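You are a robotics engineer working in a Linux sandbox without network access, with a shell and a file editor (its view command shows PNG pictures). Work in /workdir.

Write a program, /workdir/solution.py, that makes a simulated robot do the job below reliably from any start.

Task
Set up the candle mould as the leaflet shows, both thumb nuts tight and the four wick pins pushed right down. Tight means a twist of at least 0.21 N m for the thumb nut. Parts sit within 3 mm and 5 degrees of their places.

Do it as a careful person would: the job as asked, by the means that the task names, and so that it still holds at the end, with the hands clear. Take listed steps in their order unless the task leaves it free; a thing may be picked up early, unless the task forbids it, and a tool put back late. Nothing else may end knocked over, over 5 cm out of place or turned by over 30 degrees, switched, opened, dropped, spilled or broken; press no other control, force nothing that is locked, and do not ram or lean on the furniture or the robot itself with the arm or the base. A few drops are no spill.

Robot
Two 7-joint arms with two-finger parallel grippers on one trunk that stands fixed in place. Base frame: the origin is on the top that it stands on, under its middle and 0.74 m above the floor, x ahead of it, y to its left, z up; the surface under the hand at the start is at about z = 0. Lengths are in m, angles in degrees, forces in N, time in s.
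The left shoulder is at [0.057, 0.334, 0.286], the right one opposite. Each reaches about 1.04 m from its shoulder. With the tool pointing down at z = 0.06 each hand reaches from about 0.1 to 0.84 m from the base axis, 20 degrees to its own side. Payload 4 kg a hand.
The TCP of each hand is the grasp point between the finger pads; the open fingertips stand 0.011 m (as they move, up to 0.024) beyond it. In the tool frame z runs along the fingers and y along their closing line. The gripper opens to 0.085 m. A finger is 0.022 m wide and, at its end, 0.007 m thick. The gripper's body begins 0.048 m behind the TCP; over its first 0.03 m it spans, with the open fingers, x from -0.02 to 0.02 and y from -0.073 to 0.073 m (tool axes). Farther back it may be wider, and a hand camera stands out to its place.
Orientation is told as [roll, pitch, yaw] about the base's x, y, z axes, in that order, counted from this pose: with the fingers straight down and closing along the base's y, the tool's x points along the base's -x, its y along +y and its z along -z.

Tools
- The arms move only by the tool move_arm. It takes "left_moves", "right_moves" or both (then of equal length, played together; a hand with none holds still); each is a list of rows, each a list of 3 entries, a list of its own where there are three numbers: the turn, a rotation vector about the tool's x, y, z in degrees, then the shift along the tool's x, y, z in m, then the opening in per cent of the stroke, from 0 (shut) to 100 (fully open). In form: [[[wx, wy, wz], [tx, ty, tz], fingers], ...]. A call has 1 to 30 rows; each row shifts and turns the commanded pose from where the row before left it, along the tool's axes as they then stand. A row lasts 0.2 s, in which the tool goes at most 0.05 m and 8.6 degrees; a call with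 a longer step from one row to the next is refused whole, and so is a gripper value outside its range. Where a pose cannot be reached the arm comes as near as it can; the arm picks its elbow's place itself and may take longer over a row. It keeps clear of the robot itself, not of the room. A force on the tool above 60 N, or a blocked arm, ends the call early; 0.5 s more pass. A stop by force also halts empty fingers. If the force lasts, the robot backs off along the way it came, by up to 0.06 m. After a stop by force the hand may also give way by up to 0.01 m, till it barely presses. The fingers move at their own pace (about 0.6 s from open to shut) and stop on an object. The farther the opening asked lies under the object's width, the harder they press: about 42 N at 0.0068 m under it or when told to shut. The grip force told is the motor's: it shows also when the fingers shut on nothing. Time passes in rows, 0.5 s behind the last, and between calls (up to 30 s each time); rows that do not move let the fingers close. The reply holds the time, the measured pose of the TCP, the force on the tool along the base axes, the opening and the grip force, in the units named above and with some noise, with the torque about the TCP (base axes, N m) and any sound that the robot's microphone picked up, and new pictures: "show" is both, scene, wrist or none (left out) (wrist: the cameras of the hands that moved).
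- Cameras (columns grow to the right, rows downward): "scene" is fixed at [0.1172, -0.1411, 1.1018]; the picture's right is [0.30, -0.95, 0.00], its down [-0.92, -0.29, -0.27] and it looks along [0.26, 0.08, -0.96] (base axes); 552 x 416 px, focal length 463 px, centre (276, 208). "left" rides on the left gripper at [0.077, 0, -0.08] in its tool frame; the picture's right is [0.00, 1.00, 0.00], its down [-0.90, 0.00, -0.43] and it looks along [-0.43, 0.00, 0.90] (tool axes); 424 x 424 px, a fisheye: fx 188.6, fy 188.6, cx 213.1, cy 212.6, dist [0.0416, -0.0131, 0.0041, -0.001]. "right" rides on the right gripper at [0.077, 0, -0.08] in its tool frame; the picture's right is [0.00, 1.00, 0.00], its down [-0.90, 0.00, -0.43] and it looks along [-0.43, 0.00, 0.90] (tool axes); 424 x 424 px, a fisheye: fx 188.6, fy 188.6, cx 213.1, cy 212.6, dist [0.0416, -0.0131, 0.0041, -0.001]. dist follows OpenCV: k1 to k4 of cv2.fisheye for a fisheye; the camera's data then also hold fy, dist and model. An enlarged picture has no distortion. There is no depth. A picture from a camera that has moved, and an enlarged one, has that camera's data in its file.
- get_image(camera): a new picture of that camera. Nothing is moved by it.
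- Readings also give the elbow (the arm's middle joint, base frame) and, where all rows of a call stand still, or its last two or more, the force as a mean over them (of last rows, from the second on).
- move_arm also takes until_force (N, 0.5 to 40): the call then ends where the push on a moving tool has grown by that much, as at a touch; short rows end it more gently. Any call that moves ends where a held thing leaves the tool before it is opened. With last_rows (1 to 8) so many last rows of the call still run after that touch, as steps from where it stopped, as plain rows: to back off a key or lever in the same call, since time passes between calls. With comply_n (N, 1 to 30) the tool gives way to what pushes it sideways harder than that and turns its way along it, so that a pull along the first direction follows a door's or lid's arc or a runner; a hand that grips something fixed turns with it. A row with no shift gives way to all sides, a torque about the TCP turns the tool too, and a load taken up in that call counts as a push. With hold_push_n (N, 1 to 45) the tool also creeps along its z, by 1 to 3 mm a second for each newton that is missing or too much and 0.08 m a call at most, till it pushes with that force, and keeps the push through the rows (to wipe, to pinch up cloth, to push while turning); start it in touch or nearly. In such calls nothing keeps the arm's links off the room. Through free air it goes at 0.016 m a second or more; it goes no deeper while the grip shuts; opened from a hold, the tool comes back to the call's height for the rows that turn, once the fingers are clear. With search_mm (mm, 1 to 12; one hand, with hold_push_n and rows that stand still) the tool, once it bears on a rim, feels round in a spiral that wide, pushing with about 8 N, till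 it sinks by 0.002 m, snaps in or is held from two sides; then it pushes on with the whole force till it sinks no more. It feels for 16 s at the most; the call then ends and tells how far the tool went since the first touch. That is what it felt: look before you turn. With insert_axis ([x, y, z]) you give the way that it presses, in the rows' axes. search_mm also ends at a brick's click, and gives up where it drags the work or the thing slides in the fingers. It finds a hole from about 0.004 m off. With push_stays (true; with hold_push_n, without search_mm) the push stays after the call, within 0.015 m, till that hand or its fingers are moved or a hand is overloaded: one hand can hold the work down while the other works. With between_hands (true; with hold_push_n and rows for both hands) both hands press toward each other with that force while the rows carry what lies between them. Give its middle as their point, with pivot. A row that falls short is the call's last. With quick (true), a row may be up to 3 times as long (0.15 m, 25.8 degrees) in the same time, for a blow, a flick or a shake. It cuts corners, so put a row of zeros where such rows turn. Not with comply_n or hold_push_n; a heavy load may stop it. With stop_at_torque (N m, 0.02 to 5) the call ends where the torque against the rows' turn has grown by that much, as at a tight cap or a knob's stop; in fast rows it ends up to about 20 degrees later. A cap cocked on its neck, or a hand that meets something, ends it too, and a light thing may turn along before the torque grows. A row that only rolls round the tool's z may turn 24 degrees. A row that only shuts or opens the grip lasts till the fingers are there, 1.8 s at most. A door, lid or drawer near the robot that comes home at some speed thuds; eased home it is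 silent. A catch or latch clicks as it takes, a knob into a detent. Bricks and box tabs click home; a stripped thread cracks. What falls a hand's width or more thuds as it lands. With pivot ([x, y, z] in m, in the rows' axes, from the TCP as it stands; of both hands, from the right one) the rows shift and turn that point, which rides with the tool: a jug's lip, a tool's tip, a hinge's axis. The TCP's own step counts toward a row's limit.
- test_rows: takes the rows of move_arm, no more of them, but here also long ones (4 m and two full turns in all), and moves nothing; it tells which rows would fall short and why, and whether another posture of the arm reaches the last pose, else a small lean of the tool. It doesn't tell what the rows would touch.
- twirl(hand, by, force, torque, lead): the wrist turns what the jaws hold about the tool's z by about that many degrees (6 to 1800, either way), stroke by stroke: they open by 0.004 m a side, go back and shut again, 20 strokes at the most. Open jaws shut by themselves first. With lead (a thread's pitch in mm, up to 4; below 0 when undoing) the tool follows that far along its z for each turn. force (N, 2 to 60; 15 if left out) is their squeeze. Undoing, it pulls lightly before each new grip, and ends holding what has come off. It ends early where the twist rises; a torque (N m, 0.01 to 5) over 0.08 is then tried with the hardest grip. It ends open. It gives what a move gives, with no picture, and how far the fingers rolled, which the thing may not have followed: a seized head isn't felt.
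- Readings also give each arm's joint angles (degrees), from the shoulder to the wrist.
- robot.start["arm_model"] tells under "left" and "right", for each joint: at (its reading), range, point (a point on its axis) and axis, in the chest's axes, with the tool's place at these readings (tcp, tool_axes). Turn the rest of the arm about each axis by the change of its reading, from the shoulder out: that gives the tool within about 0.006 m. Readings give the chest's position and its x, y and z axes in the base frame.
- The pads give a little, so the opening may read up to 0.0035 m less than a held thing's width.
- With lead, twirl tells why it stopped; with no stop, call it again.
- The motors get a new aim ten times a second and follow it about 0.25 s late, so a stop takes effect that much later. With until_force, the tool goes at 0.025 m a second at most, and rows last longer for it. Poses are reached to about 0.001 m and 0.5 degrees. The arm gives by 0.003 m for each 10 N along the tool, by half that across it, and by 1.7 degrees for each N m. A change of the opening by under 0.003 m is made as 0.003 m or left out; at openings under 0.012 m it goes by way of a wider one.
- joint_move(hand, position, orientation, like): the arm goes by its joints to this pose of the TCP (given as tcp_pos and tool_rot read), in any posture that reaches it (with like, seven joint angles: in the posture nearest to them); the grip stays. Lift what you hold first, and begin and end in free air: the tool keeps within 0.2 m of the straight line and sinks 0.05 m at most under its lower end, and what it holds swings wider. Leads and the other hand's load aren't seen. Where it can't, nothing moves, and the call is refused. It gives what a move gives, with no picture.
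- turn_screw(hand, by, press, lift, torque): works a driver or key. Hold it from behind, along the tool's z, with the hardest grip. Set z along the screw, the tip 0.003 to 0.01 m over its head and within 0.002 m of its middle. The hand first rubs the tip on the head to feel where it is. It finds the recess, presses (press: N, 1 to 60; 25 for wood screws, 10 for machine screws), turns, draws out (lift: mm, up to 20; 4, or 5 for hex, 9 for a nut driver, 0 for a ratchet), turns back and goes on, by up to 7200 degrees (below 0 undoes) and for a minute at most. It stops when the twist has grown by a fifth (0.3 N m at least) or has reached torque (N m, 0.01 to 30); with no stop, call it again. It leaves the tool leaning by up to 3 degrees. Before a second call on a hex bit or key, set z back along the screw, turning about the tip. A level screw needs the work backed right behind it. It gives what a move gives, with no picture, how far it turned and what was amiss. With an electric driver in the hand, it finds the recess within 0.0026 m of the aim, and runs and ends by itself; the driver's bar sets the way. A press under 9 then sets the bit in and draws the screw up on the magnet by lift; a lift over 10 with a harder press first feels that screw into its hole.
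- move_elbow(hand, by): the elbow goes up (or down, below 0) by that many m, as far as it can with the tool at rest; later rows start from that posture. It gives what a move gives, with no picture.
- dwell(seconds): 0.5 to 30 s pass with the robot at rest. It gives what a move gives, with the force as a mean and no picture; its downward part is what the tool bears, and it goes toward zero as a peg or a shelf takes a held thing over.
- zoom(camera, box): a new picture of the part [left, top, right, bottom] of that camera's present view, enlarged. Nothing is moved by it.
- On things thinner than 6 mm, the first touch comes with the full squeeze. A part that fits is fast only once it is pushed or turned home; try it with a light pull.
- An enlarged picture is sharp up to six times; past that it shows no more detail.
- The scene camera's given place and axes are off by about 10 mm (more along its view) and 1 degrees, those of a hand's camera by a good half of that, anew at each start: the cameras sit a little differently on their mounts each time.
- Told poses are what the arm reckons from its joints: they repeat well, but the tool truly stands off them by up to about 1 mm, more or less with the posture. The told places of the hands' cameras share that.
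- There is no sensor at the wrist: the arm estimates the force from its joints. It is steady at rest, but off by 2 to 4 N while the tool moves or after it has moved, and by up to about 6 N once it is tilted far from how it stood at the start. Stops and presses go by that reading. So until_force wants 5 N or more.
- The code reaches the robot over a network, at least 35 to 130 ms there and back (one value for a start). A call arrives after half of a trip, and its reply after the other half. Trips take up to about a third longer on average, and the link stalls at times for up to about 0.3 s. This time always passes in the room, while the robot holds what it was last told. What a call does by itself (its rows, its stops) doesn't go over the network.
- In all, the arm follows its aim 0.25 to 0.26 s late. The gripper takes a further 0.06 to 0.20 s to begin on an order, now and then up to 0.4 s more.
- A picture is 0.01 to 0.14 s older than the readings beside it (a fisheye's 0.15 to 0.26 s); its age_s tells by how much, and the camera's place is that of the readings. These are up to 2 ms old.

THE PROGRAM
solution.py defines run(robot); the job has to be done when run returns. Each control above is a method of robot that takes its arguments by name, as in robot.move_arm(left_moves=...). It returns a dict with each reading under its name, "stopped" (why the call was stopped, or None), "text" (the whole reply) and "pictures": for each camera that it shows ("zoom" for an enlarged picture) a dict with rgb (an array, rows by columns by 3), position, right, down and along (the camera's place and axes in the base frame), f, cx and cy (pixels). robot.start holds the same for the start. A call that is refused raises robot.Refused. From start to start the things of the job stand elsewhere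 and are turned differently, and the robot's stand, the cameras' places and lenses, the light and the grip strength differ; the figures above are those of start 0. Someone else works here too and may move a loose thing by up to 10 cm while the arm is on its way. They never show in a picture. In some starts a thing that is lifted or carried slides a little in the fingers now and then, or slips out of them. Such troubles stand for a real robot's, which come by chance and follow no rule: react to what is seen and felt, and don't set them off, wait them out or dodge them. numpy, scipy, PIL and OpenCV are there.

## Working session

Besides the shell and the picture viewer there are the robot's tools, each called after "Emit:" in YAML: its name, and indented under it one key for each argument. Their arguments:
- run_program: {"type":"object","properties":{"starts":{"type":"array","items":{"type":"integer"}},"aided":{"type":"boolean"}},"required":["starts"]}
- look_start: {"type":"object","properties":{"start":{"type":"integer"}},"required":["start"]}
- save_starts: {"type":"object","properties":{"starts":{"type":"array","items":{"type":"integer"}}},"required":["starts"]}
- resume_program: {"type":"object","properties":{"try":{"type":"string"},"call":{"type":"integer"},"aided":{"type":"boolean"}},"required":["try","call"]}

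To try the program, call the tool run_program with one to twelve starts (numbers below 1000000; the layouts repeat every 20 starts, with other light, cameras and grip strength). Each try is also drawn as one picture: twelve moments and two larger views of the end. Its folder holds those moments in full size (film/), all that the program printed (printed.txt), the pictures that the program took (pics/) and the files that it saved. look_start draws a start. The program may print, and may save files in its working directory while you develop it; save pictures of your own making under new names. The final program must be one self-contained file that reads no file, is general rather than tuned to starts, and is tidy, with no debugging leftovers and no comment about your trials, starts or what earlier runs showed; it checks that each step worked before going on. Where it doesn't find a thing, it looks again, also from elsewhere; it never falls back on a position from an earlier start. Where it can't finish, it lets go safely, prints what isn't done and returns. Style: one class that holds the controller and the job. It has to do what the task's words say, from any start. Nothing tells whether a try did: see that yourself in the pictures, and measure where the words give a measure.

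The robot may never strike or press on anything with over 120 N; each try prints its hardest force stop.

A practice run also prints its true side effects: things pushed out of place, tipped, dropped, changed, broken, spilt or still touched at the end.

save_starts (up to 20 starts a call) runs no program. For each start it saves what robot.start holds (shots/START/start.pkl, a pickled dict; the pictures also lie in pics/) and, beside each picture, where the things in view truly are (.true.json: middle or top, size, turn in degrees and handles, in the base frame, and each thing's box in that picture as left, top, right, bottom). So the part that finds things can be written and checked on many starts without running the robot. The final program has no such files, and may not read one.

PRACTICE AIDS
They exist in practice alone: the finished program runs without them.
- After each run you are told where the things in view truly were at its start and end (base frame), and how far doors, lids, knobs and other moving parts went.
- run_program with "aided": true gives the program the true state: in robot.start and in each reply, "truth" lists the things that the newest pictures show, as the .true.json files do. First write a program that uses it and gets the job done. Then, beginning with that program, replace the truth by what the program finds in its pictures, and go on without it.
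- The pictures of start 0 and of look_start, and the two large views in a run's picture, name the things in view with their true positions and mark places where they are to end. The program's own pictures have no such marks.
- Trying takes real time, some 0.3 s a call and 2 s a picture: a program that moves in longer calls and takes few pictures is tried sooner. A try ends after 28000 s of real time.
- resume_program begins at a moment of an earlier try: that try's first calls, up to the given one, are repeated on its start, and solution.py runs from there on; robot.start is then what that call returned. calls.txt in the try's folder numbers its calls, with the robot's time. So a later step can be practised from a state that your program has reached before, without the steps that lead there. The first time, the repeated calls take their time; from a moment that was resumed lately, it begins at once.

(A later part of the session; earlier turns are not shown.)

```bash
cd /workdir && cat src/a_vision.py
```

```text
"""Sets up the candle mould: plugs, tubes, plate, spacers, bar, thumb nuts, wick pins.

Parts are found in the hand cameras' pictures and measured by fitting their edges.
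Every move is planned against a height map of the table. Poses are 4 x 4 matrices
in metres; the shapes of the parts and of the hand are given in millimetres.
"""
from functools import lru_cache
from types import SimpleNamespace as Bag

import cv2
import numpy as np
from numpy.linalg import inv, norm
from scipy.spatial import cKDTree
from scipy.spatial.transform import Rotation

MM = 0.001
DEG = np.pi / 180
UNITS = np.repeat([MM, DEG], 3)


# ---------------------------------------------------------------- geometry

def turn(vector):
    return Rotation.from_rotvec(vector).as_matrix()


def twist(rotation):
    return Rotation.from_matrix(rotation[:3, :3]).as_rotvec()


def frame(rotation=np.eye(3), place=(0, 0, 0)):
    pose = np.eye(4)
    pose[:3, :3], pose[:3, 3] = rotation, place
    return pose


def shift(x=0.0, y=0.0, z=0.0):
    return frame(place=(x, y, z))


def spin(yaw=0.0, tilt=0.0, roll=0.0):
    return frame(Rotation.from_euler('xyz', [roll, tilt, yaw], degrees=True).as_matrix())


def apply(pose, points):
    return np.asarray(points) @ pose[:3, :3].T + pose[:3, 3]


def unit(vectors):
    return vectors / (norm(vectors, axis=-1, keepdims=True) + 1e-12)


def lean(pose):
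    """Angle between the pose's z axis and the vertical, in degrees."""
    return np.arccos(np.clip(pose[2, 2], -1, 1)) / DEG


def apart(one, other):
    """Level distance between two poses."""
    return norm(one[:2, 3] - other[:2, 3])


def at_height(pose, z):
    return shift(z=z - pose[2, 3]) @ pose


DOWN = frame(np.diag([-1.0, 1.0, -1.0]))


# ------------------------------------------------------------------ shapes

def segment(start, end):
    """Points along a straight edge, each with the edge's direction."""
    start, end = np.array(start, float), np.array(end, float)
    count = max(2, int(norm(end - start) / 1.5))
    points = start + np.outer((np.arange(count) + 0.5) / count, end - start)
    return np.hstack([points, np.tile(unit(end - start), (count, 1))])


def circle(x, z, radius):
    angle = np.linspace(0, 2 * np.pi, int(20 + 4 * radius), endpoint=False)
    cos, sin = np.cos(angle), np.sin(angle)
    return np.column_stack([x + radius * cos, radius * sin, z + 0 * cos, -sin, cos, 0 * cos])


def shape(box=None, lathe=None, holes=(), lines=()):
    """A box or a turned body (rows of height and radius) with turned holes along x."""
    form = Bag(lathe=None, holes=[(x, np.array(rows, float)) for x, rows in holes])
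    edges = [segment(*line) for line in lines]
    edges += [circle(x, z, r) for x, rows in holes for z, r in rows]
    if lathe:
        form.lathe = np.array(lathe, float)
        edges += [circle(0, z, r) for z, r in lathe]
        box = (2 * form.lathe[:, 1].max(),) * 2 + (lathe[-1][0],)
    elif box:
        ring = [(x * box[0] / 2, y * box[1] / 2) for x, y in ((-1, -1), (1, -1), (1, 1), (-1, 1))]
        for here, before in zip(ring, ring[-1:] + ring):
            edges += [segment(here + (z,), before + (z,)) for z in (0, box[2])]
            edges.append(segment(here + (0,), here + (box[2],)))
    form.size = np.array(box or (0, 0, 0), float)
    form.bounds = form.size * [[-0.5, -0.5, 0], [0.5, 0.5, 1]]
    form.edges, form.reach = edges, norm(np.vstack(edges)[:, :3], axis=1).max()
    return form


def corners(form, pose):
    box = np.stack(np.meshgrid(*form.bounds.T), -1).reshape(-1, 3)
    return apply(pose, box * MM)


def solid(form, points):
    """Tells which points, all within the shape's bounds, lie in its material."""
    x, y, z = np.moveaxis(points, -1, 0)
    full = (z > 0.05) & (z < form.size[2] - 0.05)
    if form.lathe is not None:
        full &= np.hypot(x, y) < np.interp(z, *form.lathe.T) - 0.1
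    for middle, rows in form.holes:
        full &= (np.hypot(x - middle, y) > np.interp(z, *rows.T) + 0.1) | (z < rows[0, 0])
    return full


def pierce(bounds, pose, points, eye):
    """Where the rays from the points to the eye enter and leave each box."""
    back = inv(pose)
    start = apply(back, points) / MM
    ray = apply(back, eye) / MM - start
    reach, ray = norm(ray, axis=1), unit(ray) + 1e-9
    steps = (bounds[..., None, :] - start) / ray
    near = np.maximum(steps.min(-3).max(-1), 0.4)
    far = np.minimum(steps.max(-3).min(-1), reach)
    return start, ray, near, far


def hides(form, pose, points, eye):
    start, ray, near, far = pierce(form.bounds, pose, points, eye)
    hit = far > near
    steps = near[hit, None] + np.outer((far - near)[hit], np.linspace(0, 1, 32) ** 1.5)
    hit[hit] = solid(form, start[hit, None] + ray[hit, None] * steps[..., None]).any(1)
    return hit


def silhouette(form, eye):
    """The side lines of a turned body as seen from the eye (in the shape's frame)."""
    lines = []
    rows = [] if form.lathe is None else form.lathe
    for (z0, radius), (z1, next_radius) in zip(rows, rows[1:]):
        if radius == next_radius and norm(eye[:2]) > 1.05 * radius:
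            for side in (-1, 1):
                angle = np.arctan2(eye[1], eye[0]) + side * np.arccos(radius / norm(eye[:2]))
                x, y = radius * np.cos(angle), radius * np.sin(angle)
                lines.append(segment((x, y, z0), (x, y, z1)))
    return lines


CELLS = (-90, -30, 30, 90)
RODS = (-137.5, 137.5)
SHAPES = {
    'base': shape((320, 85, 20), holes=[(x, [(12, 20.5), (18, 20.5), (20, 22.4)]) for x in CELLS]),
    'rod': shape(lathe=[(0, 4), (145.3, 4), (146.5, 2.9)]),
    'plug': shape(lathe=[(0, 20), (14, 20), (14.01, 16.5), (20, 16.5), (26, 14.1)],
                  holes=[(0, [(13, 1.8), (26, 12.1)])]),
    'tube': shape(lathe=[(0, 20), (90, 20)], holes=[(0, [(0, 17), (89.2, 17)])]),
    'plate': shape((305, 54, 13), holes=[(x, [(7.7, 15.8), (13, 20.9)]) for x in CELLS]
                   + [(x, [(11, 4.4), (13, 6.35)]) for x in RODS]),
    'spacer': shape(lathe=[(0, 10), (20, 10)], holes=[(0, [(19, 4.5), (20, 5.5)])]),
    'bar': shape((305, 20, 10), holes=[(x, [(6.5, 1.9), (10, 5.25)]) for x in CELLS]
                 + [(x, [(8, 4.5), (10, 6.5)]) for x in RODS]),
    'nut': shape(lathe=[(0, 8), (4, 8), (4.01, 15), (16, 15)], holes=[(0, [(4, 4.2), (16, 4.2)])]),
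    'pin': shape(lathe=[(0, 1.5), (136, 1.5), (136.01, 6.9), (154.5, 6.9)]),
}


# ---------------------------------------------------------------- the hand

CAMERA = frame(np.array([[0, -0.9022, -0.4312], [1, 0, 0], [0, -0.4312, 0.9022]]), (0.077, 0, -0.08))


def fingertip(width):
    """How far the fingertips stand beyond the TCP at this opening (mm)."""
    return np.sqrt(57.5 ** 2 - (width / 2 - 5.6) ** 2) - 33


def finger_pads(width):
    """The edges of the finger pads that the hand's own camera sees."""
    end = fingertip(width) + 0.4
    root = end - 37.4
    lines = []
    for side in (-1, 1):
        face, seam, back = (side * (width / 2 + depth) for depth in (0.05, 1.6, 6.68))
        lines += [((11, y, root + 1), (11, y, end - 6)) for y in (face, seam, back)]
        lines += [((-11, face, root + 1), (-11, face, end - 6)), ((11, seam, root), (11, back, root)),
                  ((10, face, root), (-10, face, root)), ((5, face, end), (-5, face, end))]
    return shape(lines=lines)


def finger_boxes(width):
    """Boxes round the fingers, their links and the front of the gripper's body."""
    end, half = fingertip(width), width / 2
    rows = [(11, half, half + 7, end - 38, end), (11.5, half + 7, half + 13, end - 38, end - 6)]
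    levels = np.linspace(end - 38, -66, 5)
    outer = np.linspace(half + 32, 62 + width / 7, 5)
    inner = np.linspace(half, 0, 5)
    rows += [(19.5, inner[k + 1], outer[k + 1], levels[k + 1], levels[k]) for k in range(4)]
    rows += [(19.5, 0, outer[-1], -95, -66), (20, 0, 38, -80, -48)]
    return np.array([[[-x, min(side * a, side * b), z0], [x, max(side * a, side * b), z1]]
                     for x, a, b, z0, z1 in rows for side in (-1, 1)])


@lru_cache(maxsize=32)
def hand_points(width):
    """Points on the hand's outside, in metres in the tool frame."""
    others = [[[-55, -19, -120], [-30, 19, -79]], [[30, -20, -125], [99, 20, -79]],
              [[-45, -46, -165], [80, 46, -138]]]
    points = []
    for low, high in list(finger_boxes(width)) + others:
        axes = [np.linspace(a, b, int((b - a) / 5) + 2) for a, b in zip(low, high)]
        grid = np.stack(np.meshgrid(*axes), -1).reshape(-1, 3)
        points.append(grid[((grid == low) | (grid == high)).any(1)])
    for z in np.arange(-80, -360, -8):
        radius = np.interp(-z, [80, 100, 165, 170, 280, 300], [30, 38, 38, 46, 46, 52])
        points += [circle(0, z, r)[::4, :3] for r in (radius, radius - 6)]
    return np.vstack(points) * MM


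# ------------------------------------------------------------------ vision

def make_view(picture, fix):
    """A picture with its corrected camera pose and its colour gradients."""
    axes = np.column_stack([picture['right'], picture['down'], picture['along']])
    left, _, right = np.linalg.svd(axes)
    told = frame(left @ right, picture['position'])
    smooth = cv2.GaussianBlur(picture['rgb'].astype(np.float32), (0, 0), 1.0)
    gx = cv2.Sobel(smooth, cv2.CV_32F, 1, 0, scale=1 / 8)
    gy = cv2.Sobel(smooth, cv2.CV_32F, 0, 1, scale=1 / 8)
    noise = max(0.25, float(np.median(np.sqrt((gx ** 2 + gy ** 2).sum(2)))))
    return Bag(told=told, pose=told @ fix, f=picture['f'], dist=None, rgb=smooth, gx=gx, gy=gy,
               centre=np.array([picture['cx'], picture['cy']]) - 0.5, noise=noise)


def project(view, points):
    ray = (points - view.pose[:3, 3]) @ view.pose[:3, :3]
    if view.dist is None:
        return view.centre + view.f * ray[..., :2] / np.maximum(ray[..., 2:], 1e-4)
    angle = np.arctan2(norm(ray[..., :2], axis=-1), ray[..., 2])
    radius = view.f * angle * np.polyval([*view.dist[::-1], 1], angle ** 2)
    return view.centre + unit(ray[..., :2]) * radius[..., None]


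def sample(image, pixels):
    flat = pixels.reshape(-1, 2).astype(np.float32)
    table = np.pad(flat, ((0, 512 - len(flat) % 512), (0, 0))).reshape(-1, 512, 2)
    values = cv2.remap(image, table, None, cv2.INTER_LINEAR).reshape((-1,) + image.shape[2:])
    return values[:len(flat)].reshape(pixels.shape[:-1] + image.shape[2:])


def in_sight(view, points, screens=()):
    """Tells which points lie in the picture and are hidden by neither hand nor screens."""
    eye, pixels = view.pose[:3, 3], project(view, points)
    seen = ((pixels > 3) & (pixels < np.array(view.rgb.shape[1::-1]) - 4)).all(1)
    if view.boxes is not None:
        _, _, near, far = pierce(view.boxes, view.tool, points[seen], eye)
        seen[seen] = (far < near).all(0)
    for form, pose in screens:
        seen[seen] = ~hides(form, pose, points[seen], eye)
    return seen


def sight(view, parts, pivot, screens=()):
    """The edge points that the parts should show in the view; a fit moves them about pivot."""
    eye, rows = view.pose[:3, 3], []
    for form, pose in parts:
        for edge in form.edges + silhouette(form, apply(inv(pose), eye) / MM):
            rows.append(np.column_stack([apply(pose, edge[:, :3] * MM), edge[:, 3:] @ pose[:3, :3].T,
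                                         np.full(len(edge), len(rows))]))
    rows = np.vstack(rows)
    cells = np.column_stack([project(view, rows[:, :3]) // 4, rows[:, 6]])
    rows = rows[np.unique(cells, axis=0, return_index=True)[1]]
    rows = rows[abs((unit(eye - rows[:, :3]) * rows[:, 3:6]).sum(1)) < 0.98]
    rows = rows[in_sight(view, rows[:, :3], [*parts, *screens])]
    back = inv(pivot)
    found = Bag(view=view, pivot=pivot, points=apply(back, rows[:, :3]), along=rows[:, 3:6] @ back[:3, :3].T)
    if len(rows) > 8:
        pixels, normal, _ = edge_pixels(found, np.eye(4))
        near = cKDTree(pixels).query(pixels, 8)[1]
        gap = abs(((pixels[near] - pixels[:, None]) * normal[:, None]).sum(2))
        parallel = abs((normal[near] * normal[:, None]).sum(2)) > 0.9
        close = norm(pixels[near] - pixels[:, None], axis=2) < 8
        clear = ~(close & parallel & (gap < 3) & (rows[near, 6] != rows[:, None, 6])).any(1)
        found.points, found.along = found.points[clear], found.along[clear]
    return found


def edge_pixels(seen, change):
    """Pixels, edge normals and the pixels' derivatives by a further shift and turn."""
    pose = seen.pivot @ change
    points = apply(pose, seen.points)
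    pixels = project(seen.view, points)
    by_shift = np.stack([(project(seen.view, points + 1e-5 * axis) - pixels) / 1e-5
                         for axis in pose[:3, :3].T], -1)
    along = unit(np.einsum('nij,nj->ni', by_shift, seen.along))
    slope = np.concatenate([by_shift, np.cross(seen.points[:, None], by_shift)], -1)
    return pixels, along[:, ::-1] * [-1, 1], slope


def find_edges(view, pixels, normal, reach):
    """Offset along each normal to the likeliest edge within reach, and its weight."""
    half = int(np.ceil(reach)) + 1
    steps = np.arange(-half, half + 1.0)
    along = normal[:, ::-1] * [1, -1]
    probes = (pixels[:, None, None] + steps[:, None, None] * normal[:, None, None]
              + np.array([[-1.5], [0], [1.5]]) * along[:, None, None])
    gx, gy = sample(view.gx, probes).mean(2), sample(view.gy, probes).mean(2)
    across, lengthwise = (norm(gx * way[:, None, :1] + gy * way[:, None, 1:], axis=2)
                          for way in (normal, along))
    before, here, after = across[:, :-2], across[:, 1:-1], across[:, 2:]
    peak = (here >= before) & (here > after) & (here > 1.6 * view.noise) & (here > 2 * lengthwise[:, 1:-1])
    best = (peak * np.sqrt(here) * np.exp(-2 * (steps[1:-1] / half) ** 2)).argmax(1)
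    before, here, after, peak = (a[np.arange(len(best)), best] for a in (before, here, after, peak))
    fine = np.clip(0.5 * (before - after) / (before - 2 * here + after - 1e-9), -0.5, 0.5)
    return steps[1:-1][best] + fine, peak * here ** 2 / (here ** 2 + (3 * view.noise) ** 2)


def edge_field(view, blur):
    """The picture's edge directions as double-angle vectors of length 0 to 1."""
    xx, yy, xy = ((a * b).sum(2) for a, b in ((view.gx, view.gx), (view.gy, view.gy), (view.gx, view.gy)))
    energy = xx + yy + (3 * view.noise) ** 2
    return cv2.GaussianBlur(np.dstack([(xx - yy) / energy, 2 * xy / energy]), (0, 0), blur)


def search(sights, spans, steps):
    """Tries a grid of shifts and turns; returns the one whose edges agree best."""
    axes = [np.arange(-round(span / step), round(span / step) + 1) * step for span, step in zip(spans, steps)]
    grid = np.stack(np.meshgrid(*axes), -1).reshape(-1, 6).astype(np.float32)
    score = -1e-3 * norm(grid / steps, axis=1)
    for seen in sights:
        if len(seen.points):
            pixels, normal, slope = (a[::len(a) // 160 + 1] for a in edge_pixels(seen, np.eye(4)))
            blur = max(0.5, 0.5 * np.median(abs(slope[..., :3]).max((1, 2))) * steps[0])
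            probes = pixels + (grid @ slope.reshape(-1, 6).T).reshape(len(grid), -1, 2)
            doubled = np.column_stack([normal[:, 0] ** 2 - normal[:, 1] ** 2, 2 * normal.prod(1)])
            score += sample(edge_field(seen.view, blur), probes).reshape(len(grid), -1) @ doubled.ravel()
    best = grid[score.argmax()]
    return frame(turn(best[3:]), best[:3])


def fit(sights, sigmas, offset=np.eye(4), reaches=(1.5, 1.0, 0.6, 0.4)):
    """Robust fit of the edges. The pivot already lies by offset from where it was expected."""
    sights = [seen for seen in sights if len(seen.points)]
    change, prior = np.eye(4), np.asarray(sigmas, float) ** -2
    if not sights:
        return Bag(change=change, match=0.0, count=0)
    for reach in reaches:
        rows = []
        for seen in sights:
            pixels, normal, slope = edge_pixels(seen, change)
            span = max(2.0, reach * MM * np.median(norm(slope[..., :3], axis=2)))
            rows.append(np.column_stack([np.einsum('ni,nij->nj', normal, slope),
                                         *find_edges(seen.view, pixels, normal, span),
                                         np.full(len(pixels), span / 4)]))
        rows = np.vstack(rows)
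        slope, (gap, weight, scale) = rows[:, :6], rows[:, 6:].T
        moved = np.concatenate([(offset @ change)[:3, 3], twist(offset @ change)])
        step = np.zeros(6)
        for widen in (3, 2, 1, 1, 1, 1):
            trust = weight / (1 + ((gap - slope @ step) / (scale * widen)) ** 2) / 4
            step = np.linalg.solve(slope.T @ (slope * trust[:, None]) + np.diag(prior),
                                   slope.T @ (trust * gap) - prior * moved)
        change = change @ frame(turn(step[3:]), step[:3])
    good = (weight > 0) & (abs(gap - slope @ step) < 2 * scale)
    return Bag(change=change, match=good.mean(), count=int(good.sum()))


def measure(views, parts, pivot, sigmas, spans=None, screens=()):
    """Where the rigid group of parts, given in the pivot's frame, really is.

    sigmas and spans hold three shifts in mm and three turns in degrees along the pivot's axes.
    """
    def sights(pose):
        return [sight(view, [(form, pose @ place) for form, place in parts], pose, screens) for view in views]

    offset = np.eye(4)
    if spans is not None:
        size = max(max(norm(place[:3, 3]) / MM, form.reach) for form, place in parts)
        step = max(1.0, max(spans[:3]) / 14)
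        steps = np.array([step, step, 2 * step] + [step / max(size, 20) / DEG] * 3)
        offset = search(sights(pivot), np.array(spans) * UNITS, steps * UNITS)
    result = fit(sights(pivot @ offset), np.array(sigmas) * UNITS, offset)
    result.pose = pivot @ offset @ result.change
    return result
```

```bash
cd /workdir && cat src/b1_map.py src/b2_survey.py
```

```text
# ------------------------------------------------------------- the workplace

MAP_CORNER, MAP_STEP, MAP_SIZE = np.array([-0.45, -1.0]), 0.002, (750, 1050)


def map_cells(points):
    """Row and column of the height map under each point."""
    cells = np.rint((points[..., :2] - MAP_CORNER) / MAP_STEP).astype(int)
    return np.clip(cells, 0, np.array(MAP_SIZE) - 1)


def raise_map(heights, points, top):
    """Raises the map to top within the points' outline."""
    cells = map_cells(points)
    low, high = cells.min(0), cells.max(0) + 1
    mask = np.zeros(high - low, np.uint8)
    cv2.fillConvexPoly(mask, cv2.convexHull((cells - low)[:, ::-1].astype(np.int32)), 1)
    patch = heights[low[0]:high[0], low[1]:high[1]]
    np.maximum(patch, mask * np.float32(top), out=patch)


def body_points(form, pose):
    """Points along a shape's edges."""
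    return apply(pose, np.vstack(form.edges)[::2, :3] * MM)


def widen(heights, margin):
    """The map with every obstacle grown by margin (mm), or shrunk if that is below 0."""
    size = 2 * round(abs(margin) * MM / MAP_STEP) + 1
    disc = np.uint8(np.hypot(*np.indices((size, size)) - size // 2) <= size // 2 + 0.3)
    return (cv2.dilate if margin > 0 else cv2.erode)(heights, disc)


def is_clear(heights, points):
    return bool((points[:, 2] > heights[tuple(map_cells(points).T)] - MM / 2).all())


# -------------------------------------------------------------- the survey

# What marks a part from above: a colour, the height at which it shows, the size of the patch that
# has it (length and width, or inner and outer radius) and the height of its foot, all in mm; then
# the patch's full contrast with its border.
LOOKS = {
    'base': Bag(colour='dark', height=20, face=(320, 85), foot=0, full=0.3),
    'plate': Bag(colour='blue', height=20, face=(305, 54), foot=7, full=0.14),
    'bar': Bag(colour='yellow', height=20, face=(305, 20), foot=12, full=0.14),
    'pin': Bag(colour='dark', height=154, face=(0, 6), foot=6, full=0.45),
    'tube': Bag(colour='dark', height=90, face=(0, 15), foot=0, full=0.9),
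    'plug': Bag(colour='red', height=18, face=(0, 19), foot=0, full=0.18),
    'nut': Bag(colour='yellow', height=15, face=(0, 14), foot=0, full=0.14),
    'spacer': Bag(colour='light', height=20, face=(5, 10), foot=0, full=0.4),
}
MAP_POINTS = np.dstack([*(np.indices(MAP_SIZE) * MAP_STEP + MAP_CORNER[:, None, None]), np.zeros(MAP_SIZE)])
BALL = unit(np.delete(np.indices((3, 3, 3)).reshape(3, -1).T - 1.0, 13, axis=0))


def fill_outline(mask, pixels):
    cv2.fillConvexPoly(mask, cv2.convexHull(np.rint(pixels).astype(np.int32)), 1)


def make_chart(whole, tiles, limbs):
    """All that the camera sees from one place past its hand and the limbs, laid out on the map."""
    hidden = np.zeros(whole.rgb.shape[:2], np.uint8)
    for box in whole.boxes:
        fill_outline(hidden, project(whole, corners(Bag(bounds=box), whole.tool)))
    for centre in limbs:
        if apply(inv(whole.pose), centre)[2] > 0.06:
            fill_outline(hidden, project(whole, centre + BALL * 0.05))
    pixels = project(whole, MAP_POINTS)
    seen = (sample(cv2.dilate(hidden, np.ones((7, 7))), pixels) == 0) \
        & (norm(pixels - whole.centre, axis=2) < 0.98 * whole.centre.min())
    rgb = sample(whole.rgb, pixels)
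    near = seen & (norm(MAP_POINTS[..., :2] - whole.pose[:2, 3], axis=2) < 0.4)
    rgb /= np.median(rgb[near], axis=0)
    for tile in sorted(tiles, key=lambda tile: tile.f):
        pixels = project(tile, MAP_POINTS)
        inside = seen & ((pixels > 1) & (pixels < len(tile.rgb) - 2)).all(2)
        if inside.any():
            patch = sample(tile.rgb, pixels[inside])
            rgb[inside] = patch * np.median(rgb[inside] / (patch + 1), axis=0)
    red, green, blue = np.moveaxis(rgb, 2, 0)
    total = red + green + blue + 0.1
    light = np.log(total / 3)
    colours = dict(red=(red - 2 * green + blue) / total, yellow=(green - blue) / total,
                   blue=(blue - red) / total, light=light, dark=-light)
    return Bag(eye=whole.pose[:3, 3], whole=whole, tiles=tiles, seen=seen.astype(np.uint8), colours=colours)


def raised(chart, image, height):
    """A chart's image as it falls on the level plane at this height (m)."""
    scale = 1 - height / chart.eye[2]
    row, column = (chart.eye[:2] - MAP_CORNER) / MAP_STEP * (1 - scale)
    return cv2.warpAffine(image, np.array([[scale, 0, column], [0, scale, row]]), MAP_SIZE[::-1])


def round_candidates(charts, kind):
    """The places that best show the part's patch of colour, in two charts if possible."""
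    look = LOOKS[kind]
    inner, outer = look.face
    x, y = (np.indices((23, 23)) - 11) * MAP_STEP / MM
    radius, sector = np.hypot(x, y), np.arctan2(y, x) // (np.pi / 2) % 4
    masks = [(radius >= inner) & (radius <= outer)] + [radius < inner - 1] * (inner > 0)
    masks += [(radius >= outer + 2) & (radius <= outer + 6) & (sector == k) for k in range(4)]
    scores = []
    for chart in charts:
        image = raised(chart, chart.colours[look.colour].clip(-1, 1), look.height * MM)
        face, *rest = (cv2.filter2D(image, -1, np.float32(mask / mask.sum())) for mask in masks)
        contrast = face - (np.max(rest, axis=0) + np.mean(rest, axis=0)) / 2
        seen = cv2.erode(raised(chart, chart.seen, look.height * MM), np.ones((outer + 7,) * 2))
        scores.append(cv2.dilate(contrast.clip(0) * seen, np.ones((3, 3))))
    second, best = np.sort(scores, axis=0)[-2:]
    score, found = cv2.blur(0.3 * best + 0.7 * second, (3, 3)), []
    while len(found) < 12 and score.max() > look.full / 3:
        cell = np.unravel_index(score.argmax(), MAP_SIZE)
        found.append(Bag(kind=kind, pose=shift(*MAP_POINTS[cell]), contrast=score[cell]))
        cv2.circle(score, (int(cell[1]), int(cell[0])), outer + 3, 0, -1)
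    return found


def long_candidates(charts, kind):
    """The places and turns that best show the part's strip of colour."""
    look, step, side = LOOKS[kind], 4 * MM, 480
    seen = [raised(chart, chart.seen, look.height * MM) for chart in charts]
    images = [raised(chart, chart.colours[look.colour], look.height * MM) for chart in charts]
    count = np.sum(seen, axis=0)
    image = (np.multiply(images, seen).sum(0) / np.maximum(count, 1)).clip(0, 3 * look.full) * (count > 1)
    image = cv2.blur(np.float32(np.dstack([image, count < 2])), (3, 3))
    length, width = (int(size * MM / step) // 2 for size in look.face)
    found = []
    for yaw in range(0, 180, 2):
        grid = shift(x=0.3) @ spin(yaw) @ shift(-side * step / 2, -side * step / 2)
        to_map = np.column_stack([grid[:2, :2] * step, grid[:2, 3] - MAP_CORNER]) / MAP_STEP
        turned, unseen = cv2.split(cv2.warpAffine(image, to_map[::-1], (side, side), borderValue=(0, 1),
                                                  flags=cv2.INTER_LINEAR | cv2.WARP_INVERSE_MAP))
        flank, end = cv2.blur(turned + unseen, (2 * length + 1, 3)), cv2.blur(turned + unseen, (7, 2 * width + 1))
        border = [np.roll(flank, way * (width + 2), 0) for way in (-1, 1)]
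        border += [np.roll(end, way * (length + 4), 1) for way in (-1, 1)]
        score = (cv2.blur(turned, (2 * length + 1, 2 * width + 1))
                 - (np.max(border, axis=0) + np.mean(border, axis=0)) / 2)
        score[cv2.blur(unseen, (2 * length + 1, 2 * width + 1), borderType=cv2.BORDER_REPLICATE) > 0.1] = 0
        y, x = np.unravel_index(score.argmax(), score.shape)
        found.append(Bag(kind=kind, pose=grid @ shift(x * step, y * step), contrast=score[y, x]))
    found.sort(key=lambda thing: -thing.contrast)
    return [thing for k, thing in enumerate(found) if thing.contrast > look.full / 3
            and all(apart(thing.pose, other.pose) > 0.08 for other in found[:k])][:3]


def group(kind):
    """The shapes that make up a thing, in its own frame."""
    rods = [(SHAPES['rod'], shift(x * MM, 0, 0.02)) for x in RODS] * (kind == 'base')
    return [(SHAPES[kind], np.eye(4))] + rods


def bodies(things):
    return [(form, thing.pose @ place) for thing in things for form, place in group(thing.kind)]


def above_table(kind, pose):
    """The pose, lifted where the part would reach into the table."""
    return shift(z=max(0, -corners(SHAPES[kind], pose)[:, 2].min())) @ pose


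def confirm(charts, thing, parts, screens):
    """Fits a candidate's edges in the nearest charts; sets its pose and the evidence for it."""
    look, long = LOOKS[thing.kind], SHAPES[thing.kind].lathe is None
    thing.pose = at_height(thing.pose, look.foot * MM)
    spots = apply(at_height(thing.pose, look.height * MM), np.outer((0, -0.1, 0.1) if long else (0,), (1, 0, 0)))
    sigmas = {'plate': (8, 8, 6, 8, 2, 5), 'bar': (8, 8, 2, 1, 1, 5),
              'base': (8, 8, 0.3, 0.002, 0.002, 5)}.get(thing.kind, (5, 5, 0.3, 0.1, 0.1, 0.01))
    fits = []
    for chart in sorted(charts, key=lambda chart: norm(chart.eye - spots[0])):
        tiles = [tile for tile in chart.tiles if in_sight(tile, spots).any()]
        shown = raised(chart, chart.seen, look.height * MM)[tuple(map_cells(spots).T)].any()
        if tiles and shown and len(fits) < 3:
            tiles.sort(key=lambda tile: abs(project(tile, spots) - len(tile.rgb) / 2).max())
            found = thing
            for spans in ((28, 14, 0, 0, 0, 10), (5, 4, 0, 0, 0, 1.5)) if long else ((6, 6, 0, 0, 0, 0),):
                found = measure(tiles[:3 if long else 1], parts, found.pose, sigmas, spans, screens)
            fits.append(found)
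    fits = sorted([found for found in fits if found.count >= 8], key=lambda found: -found.match)[:2]
    fits = [found for found in fits if apart(found.pose, fits[0].pose) < 0.007]
    if fits:
        middle = np.mean([found.pose[:3, 3] for found in fits], axis=0)
        thing.pose = above_table(thing.kind, frame(fits[0].pose[:3, :3], middle))
    thing.match = np.mean([found.match for found in fits]) if fits else 0.0 if long else 0.5
    thing.evidence = min(1, thing.contrast / look.full) + thing.match
    return thing


def overlaps(thing, other):
    """Tells whether the thing's middle lies within the other one's outline."""
    place = apply(inv(other.pose), thing.pose[:3, 3])[:2] / MM
    return bool((abs(place) < SHAPES[other.kind].size[:2] / 2 + 4).all())


def find_things(charts, kind, count, known, ruled_out):
    """Up to count things of this kind, apart from the known ones and the places ruled out."""
    candidates = (long_candidates if SHAPES[kind].lathe is None else round_candidates)(charts, kind)
    candidates = [confirm(charts, thing, group(kind), bodies(known)) for thing in candidates
                  if not any(overlaps(thing, other) for other in known + ruled_out)]
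    if kind == 'pin':
        for thing in candidates:
            thing.evidence -= 0.2 * all(abs(apart(thing.pose, other.pose) - 0.039) > 0.006 for other in candidates)
    found = []
    for thing in sorted(candidates, key=lambda thing: -thing.evidence):
        if thing.evidence > (1.7 if kind == 'nut' else 1.2) and not any(overlaps(thing, other) for other in found):
            found.append(thing)
    return found[:count]


LEAFLET = shape(lines=[((0, -211, 0), (0, 211, 0)), ((145, -211, 268), (145, 211, 268))]
                + [((0, y, 0), (145, y, 268)) for y in (-211, 211)])
WALL = shape(lines=[((0, -900, 0), (0, 700, 0))])


def find_furniture(charts, pins):
    """The lower edges of the leaflet, which stands beside the pin rack, and of the wall behind it."""
    places = np.array([pin.pose[:2, 3] for pin in pins])
    across = np.linalg.svd(places - places.mean(0))[2][1]
    across *= np.sign(across[0])
    leaflet = shift(*places.mean(0)) @ spin(np.arctan2(across[1], across[0]) / DEG) @ shift(0.09, 0.3)
    views = [chart.whole for chart in charts]
    for spans in ((70, 90, 0, 0, 0, 10), (20, 20, 0, 0, 0, 2)):
        leaflet = measure(views, [(LEAFLET, np.eye(4))], leaflet, (30, 30, 0.1, 0.01, 0.01, 3), spans).pose
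    wall = leaflet @ shift(x=0.21)
    for spans in ((60, 0, 0, 0, 0, 8), (14, 0, 0, 0, 0, 1)):
        wall = measure(views, [(WALL, np.eye(4))], wall, (30, 0.1, 0.1, 0.01, 0.01, 3), spans).pose
    return leaflet, wall


def clutter_heights(charts, outlines):
    """Heights of everything that all charts show as not being bare table, but for the outlined bodies."""
    masks = []
    for chart in charts:
        known = np.zeros(MAP_SIZE, np.uint8)
        for points in outlines:
            drop = chart.eye[2] / np.maximum(chart.eye[2] - points[:, 2:], 0.05)
            fill_outline(known, ((chart.eye + (points - chart.eye) * drop)[:, 1::-1] - MAP_CORNER[::-1]) / MAP_STEP)
        open_view = (cv2.dilate(known, np.ones((7, 7))) == 0) & (cv2.erode(chart.seen, np.ones((7, 7))) > 0)
        light = cv2.blur(chart.colours['light'], (3, 3))
        busy = cv2.morphologyEx(light, cv2.MORPH_GRADIENT, np.ones((3, 3))) > 0.14
        for colour in ('red', 'yellow', 'blue'):
            busy |= cv2.blur(chart.colours[colour], (3, 3)) > 0.07
        busy = cv2.morphologyEx(np.uint8(busy & open_view), cv2.MORPH_CLOSE, np.ones((13, 13)))
        busy = cv2.dilate(busy, np.ones((4, 4)))
        masks.append(np.uint8(busy + 64 * (open_view & (busy == 0))))
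    heights, standing = np.zeros(MAP_SIZE, np.float32), None
    for height in np.arange(0.004, 0.29, 0.008):
        votes = np.array([raised(chart, mask, height) for chart, mask in zip(charts, masks)])
        if standing is None:
            ground = np.uint8((votes.max(0) == 1) & (votes.sum(0) > 1))
            standing = cv2.morphologyEx(ground, cv2.MORPH_OPEN, np.ones((7, 7))) > 0
        standing &= cv2.dilate(np.uint8(votes.max(0) == 1), np.ones((5, 5))) > 0
        heights[standing] = height + 0.004
    return heights
```

```bash
cd /workdir && cat src/c_control.py
```

```text
# ----------------------------------------------------------------- the job

# Clearances in mm with their costs: from measured things, and from the generous outlines of the rest.
MARGINS = ((14, 0.0), (9, 1.0), (6, 2.5), (4, 5.0), (2, 12.0))
CLUTTER_MARGINS = ((12, 0.0), (6, 1.0), (2, 2.5), (-2, 5.0), (-6, 9.0), (-10, 15.0), (-16, 25.0))
WRIST = 0.31
MAST = (-0.05, 0.0)
SAFE_HEIGHT = 0.2
FINGER_ROOM = 6
NUT_TORQUE = 0.32
THREAD_PITCH = 1.25
STILL = np.zeros((2, 3))

# The parts in the leaflet's order, all in mm: their places along the mould, the height of their
# feet there, and how far above that they first meet the mould.
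SEATS = {
    'plug': Bag(places=CELLS, height=12, entry=8),
    'tube': Bag(places=CELLS, height=26, entry=12),
    'plate': Bag(places=(0,), height=111, entry=55.5),
    'spacer': Bag(places=RODS, height=124, entry=42.5),
    'bar': Bag(places=(0,), height=144, entry=22.5),
    'nut': Bag(places=RODS, height=154, entry=12.5),
    'pin': Bag(places=CELLS, height=18, entry=136),
}
STEPS = [(kind, place) for kind, seat in SEATS.items() for place in seat.places]
LONG = ('plate', 'bar')


def seat_pose(kind, place):
    return shift(place * MM, 0, SEATS[kind].height * MM)


def grip(width, tips, tilts=(0,), rolls=(0,), seats=True):
    """A way to hold a part: its width there and the fingertips' height over its foot (mm), the hand's
    possible tilts along and across the pads, and whether the part can be seated when held so."""
    return Bag(width=width, tips=tips, tilts=tilts, rolls=rolls, seats=seats)


GRIPS = {
    'plug': [grip(33, 15), grip(40, 3, (0, 15, 30, 45), seats=False)],
    'tube': [grip(40, 62, (0, 15, 30, 45, 60))],
    'plate': [grip(54, 2.5, (0, 10, 20, 30), (0, 6))],
    'spacer': [grip(20, 4, (0, 15, 30, 45, 60))],
    'bar': [grip(20, 1, (0, 10, 20), (0, 7, 14, 21))],
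    'nut': [grip(30, 5), grip(30, 3, (15, 30, 45), seats=False)],
    'pin': [grip(14, 138, (0, 15))],
}


class Trouble(Exception):
    """A step didn't work, but may on another try."""


class MouldSetter:
    """Drives the two arms and does the job."""

    def __init__(self, robot):
        self.robot = robot
        self.now = dict(robot.start)
        self.arms = [self.describe_arm('left', 1), self.describe_arm('right', -1)]
        self.bench = np.eye(4)
        self.leaflet = self.wall = self.base = None
        self.clutter = np.zeros(MAP_SIZE, np.float32)
        self.loose, self.built, self.ruled_out, self.failed = [], [], [], []
        self.stale = False

    # ---------------------------------------------------------- readings

    def call(self, control, **arguments):
        reply = getattr(self.robot, control)(**arguments)
        self.now.update(reply)
        return reply

    def tool(self, arm):
        roll, pitch, yaw = self.now[arm.name + '_tool_rot']
        return shift(*self.now[arm.name + '_tcp_pos']) @ spin(yaw, pitch, roll) @ DOWN

    def width(self, arm):
        return self.now[arm.name + '_width'] / MM

    def joints(self, arm):
        return np.radians(self.now[arm.name + '_joint angles'])

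    # -------------------------------------------------------- kinematics

    def describe_arm(self, name, side):
        model, lens = self.now['arm_model'][name], self.now['pictures'][name]
        arm = Bag(name=name, side=side, fix=np.eye(4), parked=False, held=None, opening=85.0,
                  lens=Bag(f=lens['f'], centre=np.array([lens['cx'], lens['cy']]) - 0.5, dist=lens['dist']),
                  at=np.radians(model['at']), limits=np.radians(model['range']),
                  points=np.array(model['point']) + self.now['chest position'],
                  axes=unit(np.array(model['axis'])))
        arm.cross = np.cross(np.eye(3), arm.axes[:, None])
        arm.tool = self.tool(arm)
        return arm

    @staticmethod
    def forward(arm, joints):
        """The tool's pose, and a point on each joint's axis with that axis."""
        angles = (joints - arm.at)[:, None, None]
        turns = np.eye(3) + np.sin(angles) * arm.cross + (1 - np.cos(angles)) * arm.cross @ arm.cross
        rotation, place = np.eye(3), np.zeros(3)
        points, axes = np.zeros((7, 3)), np.zeros((7, 3))
        for k in range(7):
            points[k], axes[k] = rotation @ arm.points[k] + place, rotation @ arm.axes[k]
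            rotation = rotation @ turns[k]
            place = points[k] - rotation @ arm.points[k]
        return frame(rotation, place) @ arm.tool, points, axes

    def posture(self, arm, pose):
        """Elbow-up joint angles for the pose, or None where it isn't well within reach."""
        def angle(start, end, axis):
            return np.arctan2(np.cross(start, end) @ axis, start @ end)

        upper, fore = 0.421, 0.314
        wrist = apply(pose, (0, 0, -WRIST))
        aim = wrist - arm.points[1]
        if not 0.255 < norm(aim) < 0.722:
            return None
        for _ in range(3):
            reach = min(norm(aim), upper + fore - MM)
            rise = np.arccos((upper ** 2 + reach ** 2 - fore ** 2) / (2 * upper * reach))
            bend = np.arccos((reach ** 2 - upper ** 2 - fore ** 2) / (2 * upper * fore))
            joints = np.array([np.arctan2(aim[1], aim[0]) * arm.axes[0, 2],
                               np.arccos(unit(aim)[2]) - rise, 0, bend, 0, 0, 0])
            straight, points, axes = self.forward(arm, joints)
            aim = aim + wrist - apply(straight, (0, 0, -WRIST))
        hinge = unit(np.cross(straight[:3, 2], pose[:3, 2]))
        joints[4:6] = angle(axes[5], hinge, axes[4]), angle(straight[:3, 2], pose[:3, 2], hinge)
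        bent, _, axes = self.forward(arm, joints)
        joints[6] = angle(bent[:3, 0], pose[:3, 0], axes[6])
        spare = np.array([10, 5, 0, 2, 60, 3, 8]) * DEG
        forearm = np.linspace(points[3], wrist, 8)
        if ((joints < arm.limits[:, 0] + spare) | (joints > arm.limits[:, 1] - spare)).any() \
                or norm(forearm[:, :2] - MAST, axis=1).min() < 0.1:
            return None
        return joints

    # ---------------------------------------------------------- the room

    def assembly(self):
        """The shapes of the mould as far as it is built, in the base's frame."""
        return group('base') + [(SHAPES[kind], seat_pose(kind, place)) for kind, place in self.built]

    def scene(self, without=None):
        """Every known part that rests somewhere, with its pose."""
        parts = bodies([thing for thing in self.loose if thing is not without])
        if self.base is not None:
            parts += [(form, self.base @ place) for form, place in self.assembly()]
        return parts

    def stand(self):
        """Outlines of the robot's own mast and of the feet of its arms."""
        def post(x, y, radius, top):
            return np.vstack([circle(x, z, radius)[::4, :3] for z in (0, top)]) * MM + (0, y * MM, 0)

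        feet = [post(*arm.points[0, :2] / MM, 50, 350) for arm in self.arms]
        block = corners(shape((174, 50, 111)), shift(-0.013))
        return feet + [block, post(0, 0, 50, 35), post(-5, 0, 20, 900), post(-65, 0, 45, 900)]

    def height_map(self, without=None):
        """Heights of all measured things but a loose one, or but the rod that a part is to go on."""
        heights = np.zeros(MAP_SIZE, np.float32)
        parts = [(form, pose) for form, pose in self.scene(without)
                 if not (without and form is SHAPES['rod'] and apart(pose, without.pose) < MM)]
        for points in self.stand() + [body_points(form, pose) for form, pose in parts]:
            raise_map(heights, points, points[:, 2].max())
        if self.leaflet is not None:
            back, side, _ = np.moveaxis(apply(inv(self.leaflet), MAP_POINTS) / MM, 2, 0)
            heights = np.maximum(heights, (abs(side) < 214) * np.clip((back + 3) * 1.85, 0, 272) * MM)
        if self.wall is not None:
            heights[apply(inv(self.wall), MAP_POINTS)[..., 0] > -0.015] = 2.0
        return heights.astype(np.float32)

    @staticmethod
    def hover(pose, hang=0.0):
        """The pose lifted till the fingers, or a load that hangs so far below, pass over the parts."""
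        return at_height(pose, max(pose[2, 3] + 0.03, SAFE_HEIGHT + max(hang, 0.025)))

    def way_is_free(self, arm, start, end, heights):
        points = hand_points(self.width(arm))[::3]
        if arm.held:
            points = np.vstack([points, body_points(SHAPES[arm.held.kind], arm.held.in_hand)])
        poses = (self.forward(arm, joints)[0] for joints in np.linspace(start, end, 41)[1:-1])
        return all(is_clear(heights, apply(pose, points)) for pose in poses)

    def route(self, arm, goal):
        """The fewest poses, with their joint angles, by way of which the arm gets freely to the goal."""
        start, end = self.joints(arm), self.posture(arm, goal)
        if end is None:
            raise Trouble(f'a pose is out of reach of the {arm.name} arm')
        middle = self.forward(arm, (start + end) / 2)[0]
        inward = unit(np.append(arm.points[1, :2] - middle[:2, 3], 0))
        poses = [shift(*(inward * pull + (0, 0, rise))) @ middle for rise, pull in
                 ((0.06, 0), (0.12, 0), (0.06, 0.08), (0.12, 0.08), (0.12, 0.16), (0.18, 0.24))]
        poses += [shift(z=rise) @ pose for rise in (0.06, 0.12) for pose in (self.tool(arm), goal)]
        heights = np.maximum(self.height_map(), self.clutter)
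        for margin in (14, 4):
            grown = widen(heights, margin)
            stops = [(goal, end)] + [(pose, self.posture(arm, pose)) for pose in poses]
            routes = [[(None, start)]]
            for route in routes:
                for k, (pose, joints) in enumerate(stops):
                    if joints is not None and self.way_is_free(arm, route[-1][1], joints, grown):
                        if k == 0:
                            return route[1:] + [(goal, end)]
                        routes.append(route + [(pose, joints)])
                        stops[k] = (pose, None)
        raise Trouble(f'there is no free way for the {arm.name} arm')

    # ------------------------------------------------------------ motion

    def check_grip(self, arm):
        thing = arm.held
        if thing and (self.width(arm) < thing.width - 6 or 'left the tool' in (self.now['stopped'] or '')):
            arm.held, self.stale = None, True
            raise Trouble(f'the {thing.kind} has slipped out')

    def send(self, arm, rows, **options):
        """Plays rows of turn and shift; returns why they were stopped, or None."""
        rows = [[np.degrees(turning).tolist(), list(map(float, way)), arm.opening / 0.85]
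                for turning, way in rows]
        for first in range(0, len(rows), 30):
            reply = self.call('move_arm', **{arm.name + '_moves': rows[first:first + 30]}, **options)
            self.check_grip(arm)
            if reply['stopped']:
                return reply['stopped']
        return None

    def move(self, arm, goal, step=0.04, rest=2, **options):
        """Goes straight to the goal, reckoned from the measured pose, and lets the arm settle."""
        change = inv(self.tool(arm)) @ goal
        turning = twist(change)
        count = int(max(norm(change[:3, 3]) / step, norm(turning) / 0.13)) + 1
        rows = [(turning / count, turn(-turning * k / count) @ change[:3, 3] / count) for k in range(count)]
        return self.send(arm, rows + [STILL] * rest, **options)

    def feel(self, arm, goal, force=9, step=0.005):
        """Goes slowly toward the goal and stops at a touch; returns how far it stays short (mm)."""
        self.move(arm, goal, step, until_force=force)
        return norm(self.tool(arm)[:3, 3] - goal[:3, 3]) / MM

    def fingers(self, arm, opening):
        arm.opening = float(np.clip(opening, 0, 85))
        self.send(arm, [STILL])

    def swing(self, arm, goal):
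        """Goes by the joints to a pose in free air."""
        for pose, joints in self.route(arm, goal):
            orientation = Rotation.from_matrix((pose @ DOWN)[:3, :3]).as_euler('xyz', degrees=True)
            try:
                reply = self.call('joint_move', hand=arm.name, position=pose[:3, 3].tolist(),
                                  orientation=orientation.tolist(), like=np.degrees(joints).tolist())
            except self.robot.Refused as refusal:
                raise Trouble(f'the {arm.name} arm cannot go there: {refusal}') from None
            arm.parked = False
            self.check_grip(arm)
            if reply['stopped']:
                raise Trouble(f'the {arm.name} arm was stopped on its way: {reply["stopped"]}')
        self.call('dwell', seconds=0.5)

    def park(self, arm):
        """Turns the arm aside, along the wall and high above the table."""
        if not arm.parked:
            aside = frame(self.bench[:3, :3]) @ shift(y=0.26 * arm.side) @ spin(180)
            self.swing(arm, at_height(shift(*arm.points[1]) @ aside @ DOWN, 0.42))
            arm.parked = True

    def travel(self, arm, goal):
        self.park(self.arms[arm is self.arms[0]])
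        self.swing(arm, goal)

    def rise(self, arm):
        """Lifts the hand straight up to where it can travel."""
        here = self.tool(arm)
        hang = here[2, 3] - corners(SHAPES[arm.held.kind], here @ arm.held.in_hand)[:, 2].min() if arm.held else 0
        if here[2, 3] < SAFE_HEIGHT + max(hang, 0.025) - 0.005:
            self.move(arm, shift(z=0.02) @ here, step=0.01, rest=0)
            self.move(arm, self.hover(here, hang), step=0.03, rest=0)

    # ----------------------------------------------------------- looking

    def view(self, arm, box=None):
        """The hand camera's whole picture, or an enlarged one of the box."""
        if box is None:
            picture = self.robot.get_image(camera=arm.name)['pictures'][arm.name]
        else:
            picture = self.robot.zoom(camera=arm.name, box=box)['pictures']['zoom']
        view = make_view(picture, arm.fix)
        view.tool, view.boxes = self.tool(arm), finger_boxes(self.width(arm))
        view.dist = arm.lens.dist if box is None else None
        return view

    def zoom(self, arm, points, pad):
        """An enlarged picture of the points and of pad (m) round them."""
        points = np.atleast_2d(points)
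        eye = Bag(pose=self.tool(arm) @ CAMERA @ arm.fix, **vars(arm.lens))
        pixels = project(eye, points)
        border = pad * eye.f / norm(points - eye.pose[:3, 3], axis=1).min()
        limit = 0.9 * eye.centre.min()
        low = np.clip(pixels.min(0) - border, eye.centre - limit, eye.centre + limit)
        high = np.clip(pixels.max(0) + border, eye.centre - limit, eye.centre + limit)
        half = np.clip((high - low).max() / 2, 22, 150)
        middle = np.clip((low + high) / 2, eye.centre - limit + half, eye.centre + limit - half)
        return self.view(arm, np.rint([*(middle - half), *(middle + half)]).astype(int).tolist())

    def calibrate(self, arm):
        """Finds how the camera really sits on the hand from its views of the finger pads."""
        shots = []
        for opening in (85, 51):
            self.fingers(arm, opening)
            self.call('dwell', seconds=0.5)
            pads = finger_pads(self.width(arm))
            points = body_points(pads, np.eye(4))
            for side in (-1, 1):
                view = self.zoom(arm, apply(self.tool(arm), points[points[:, 1] * side > 0]), 0.011)
                view.boxes = None
                shots.append((view, pads))
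        self.fingers(arm, 85)

        def sights(offset):
            return [sight(view, [(pads, view.tool @ offset)], view.tool @ offset) for view, pads in shots]

        rough = search(sights(np.eye(4)), np.array([14, 14, 18, 0, 0, 0]) * UNITS, np.array([1, 1, 2, 1, 1, 1]) * UNITS)
        fits = []
        for seam in (0, -1.55, 1.55):
            offset = rough @ shift(y=seam * MM)
            for _ in range(2):
                found = fit(sights(offset), np.array([8, 8, 8, 0.7, 0.7, 0.7]) * UNITS, offset)
                offset = offset @ found.change
            fits.append((found.match, offset))
        match, offset = max(fits, key=lambda pair: pair[0])
        mount = inv(shots[0][0].tool) @ shots[0][0].told
        if match > 0.6:
            arm.fix = inv(mount) @ inv(offset) @ mount
        return match
```

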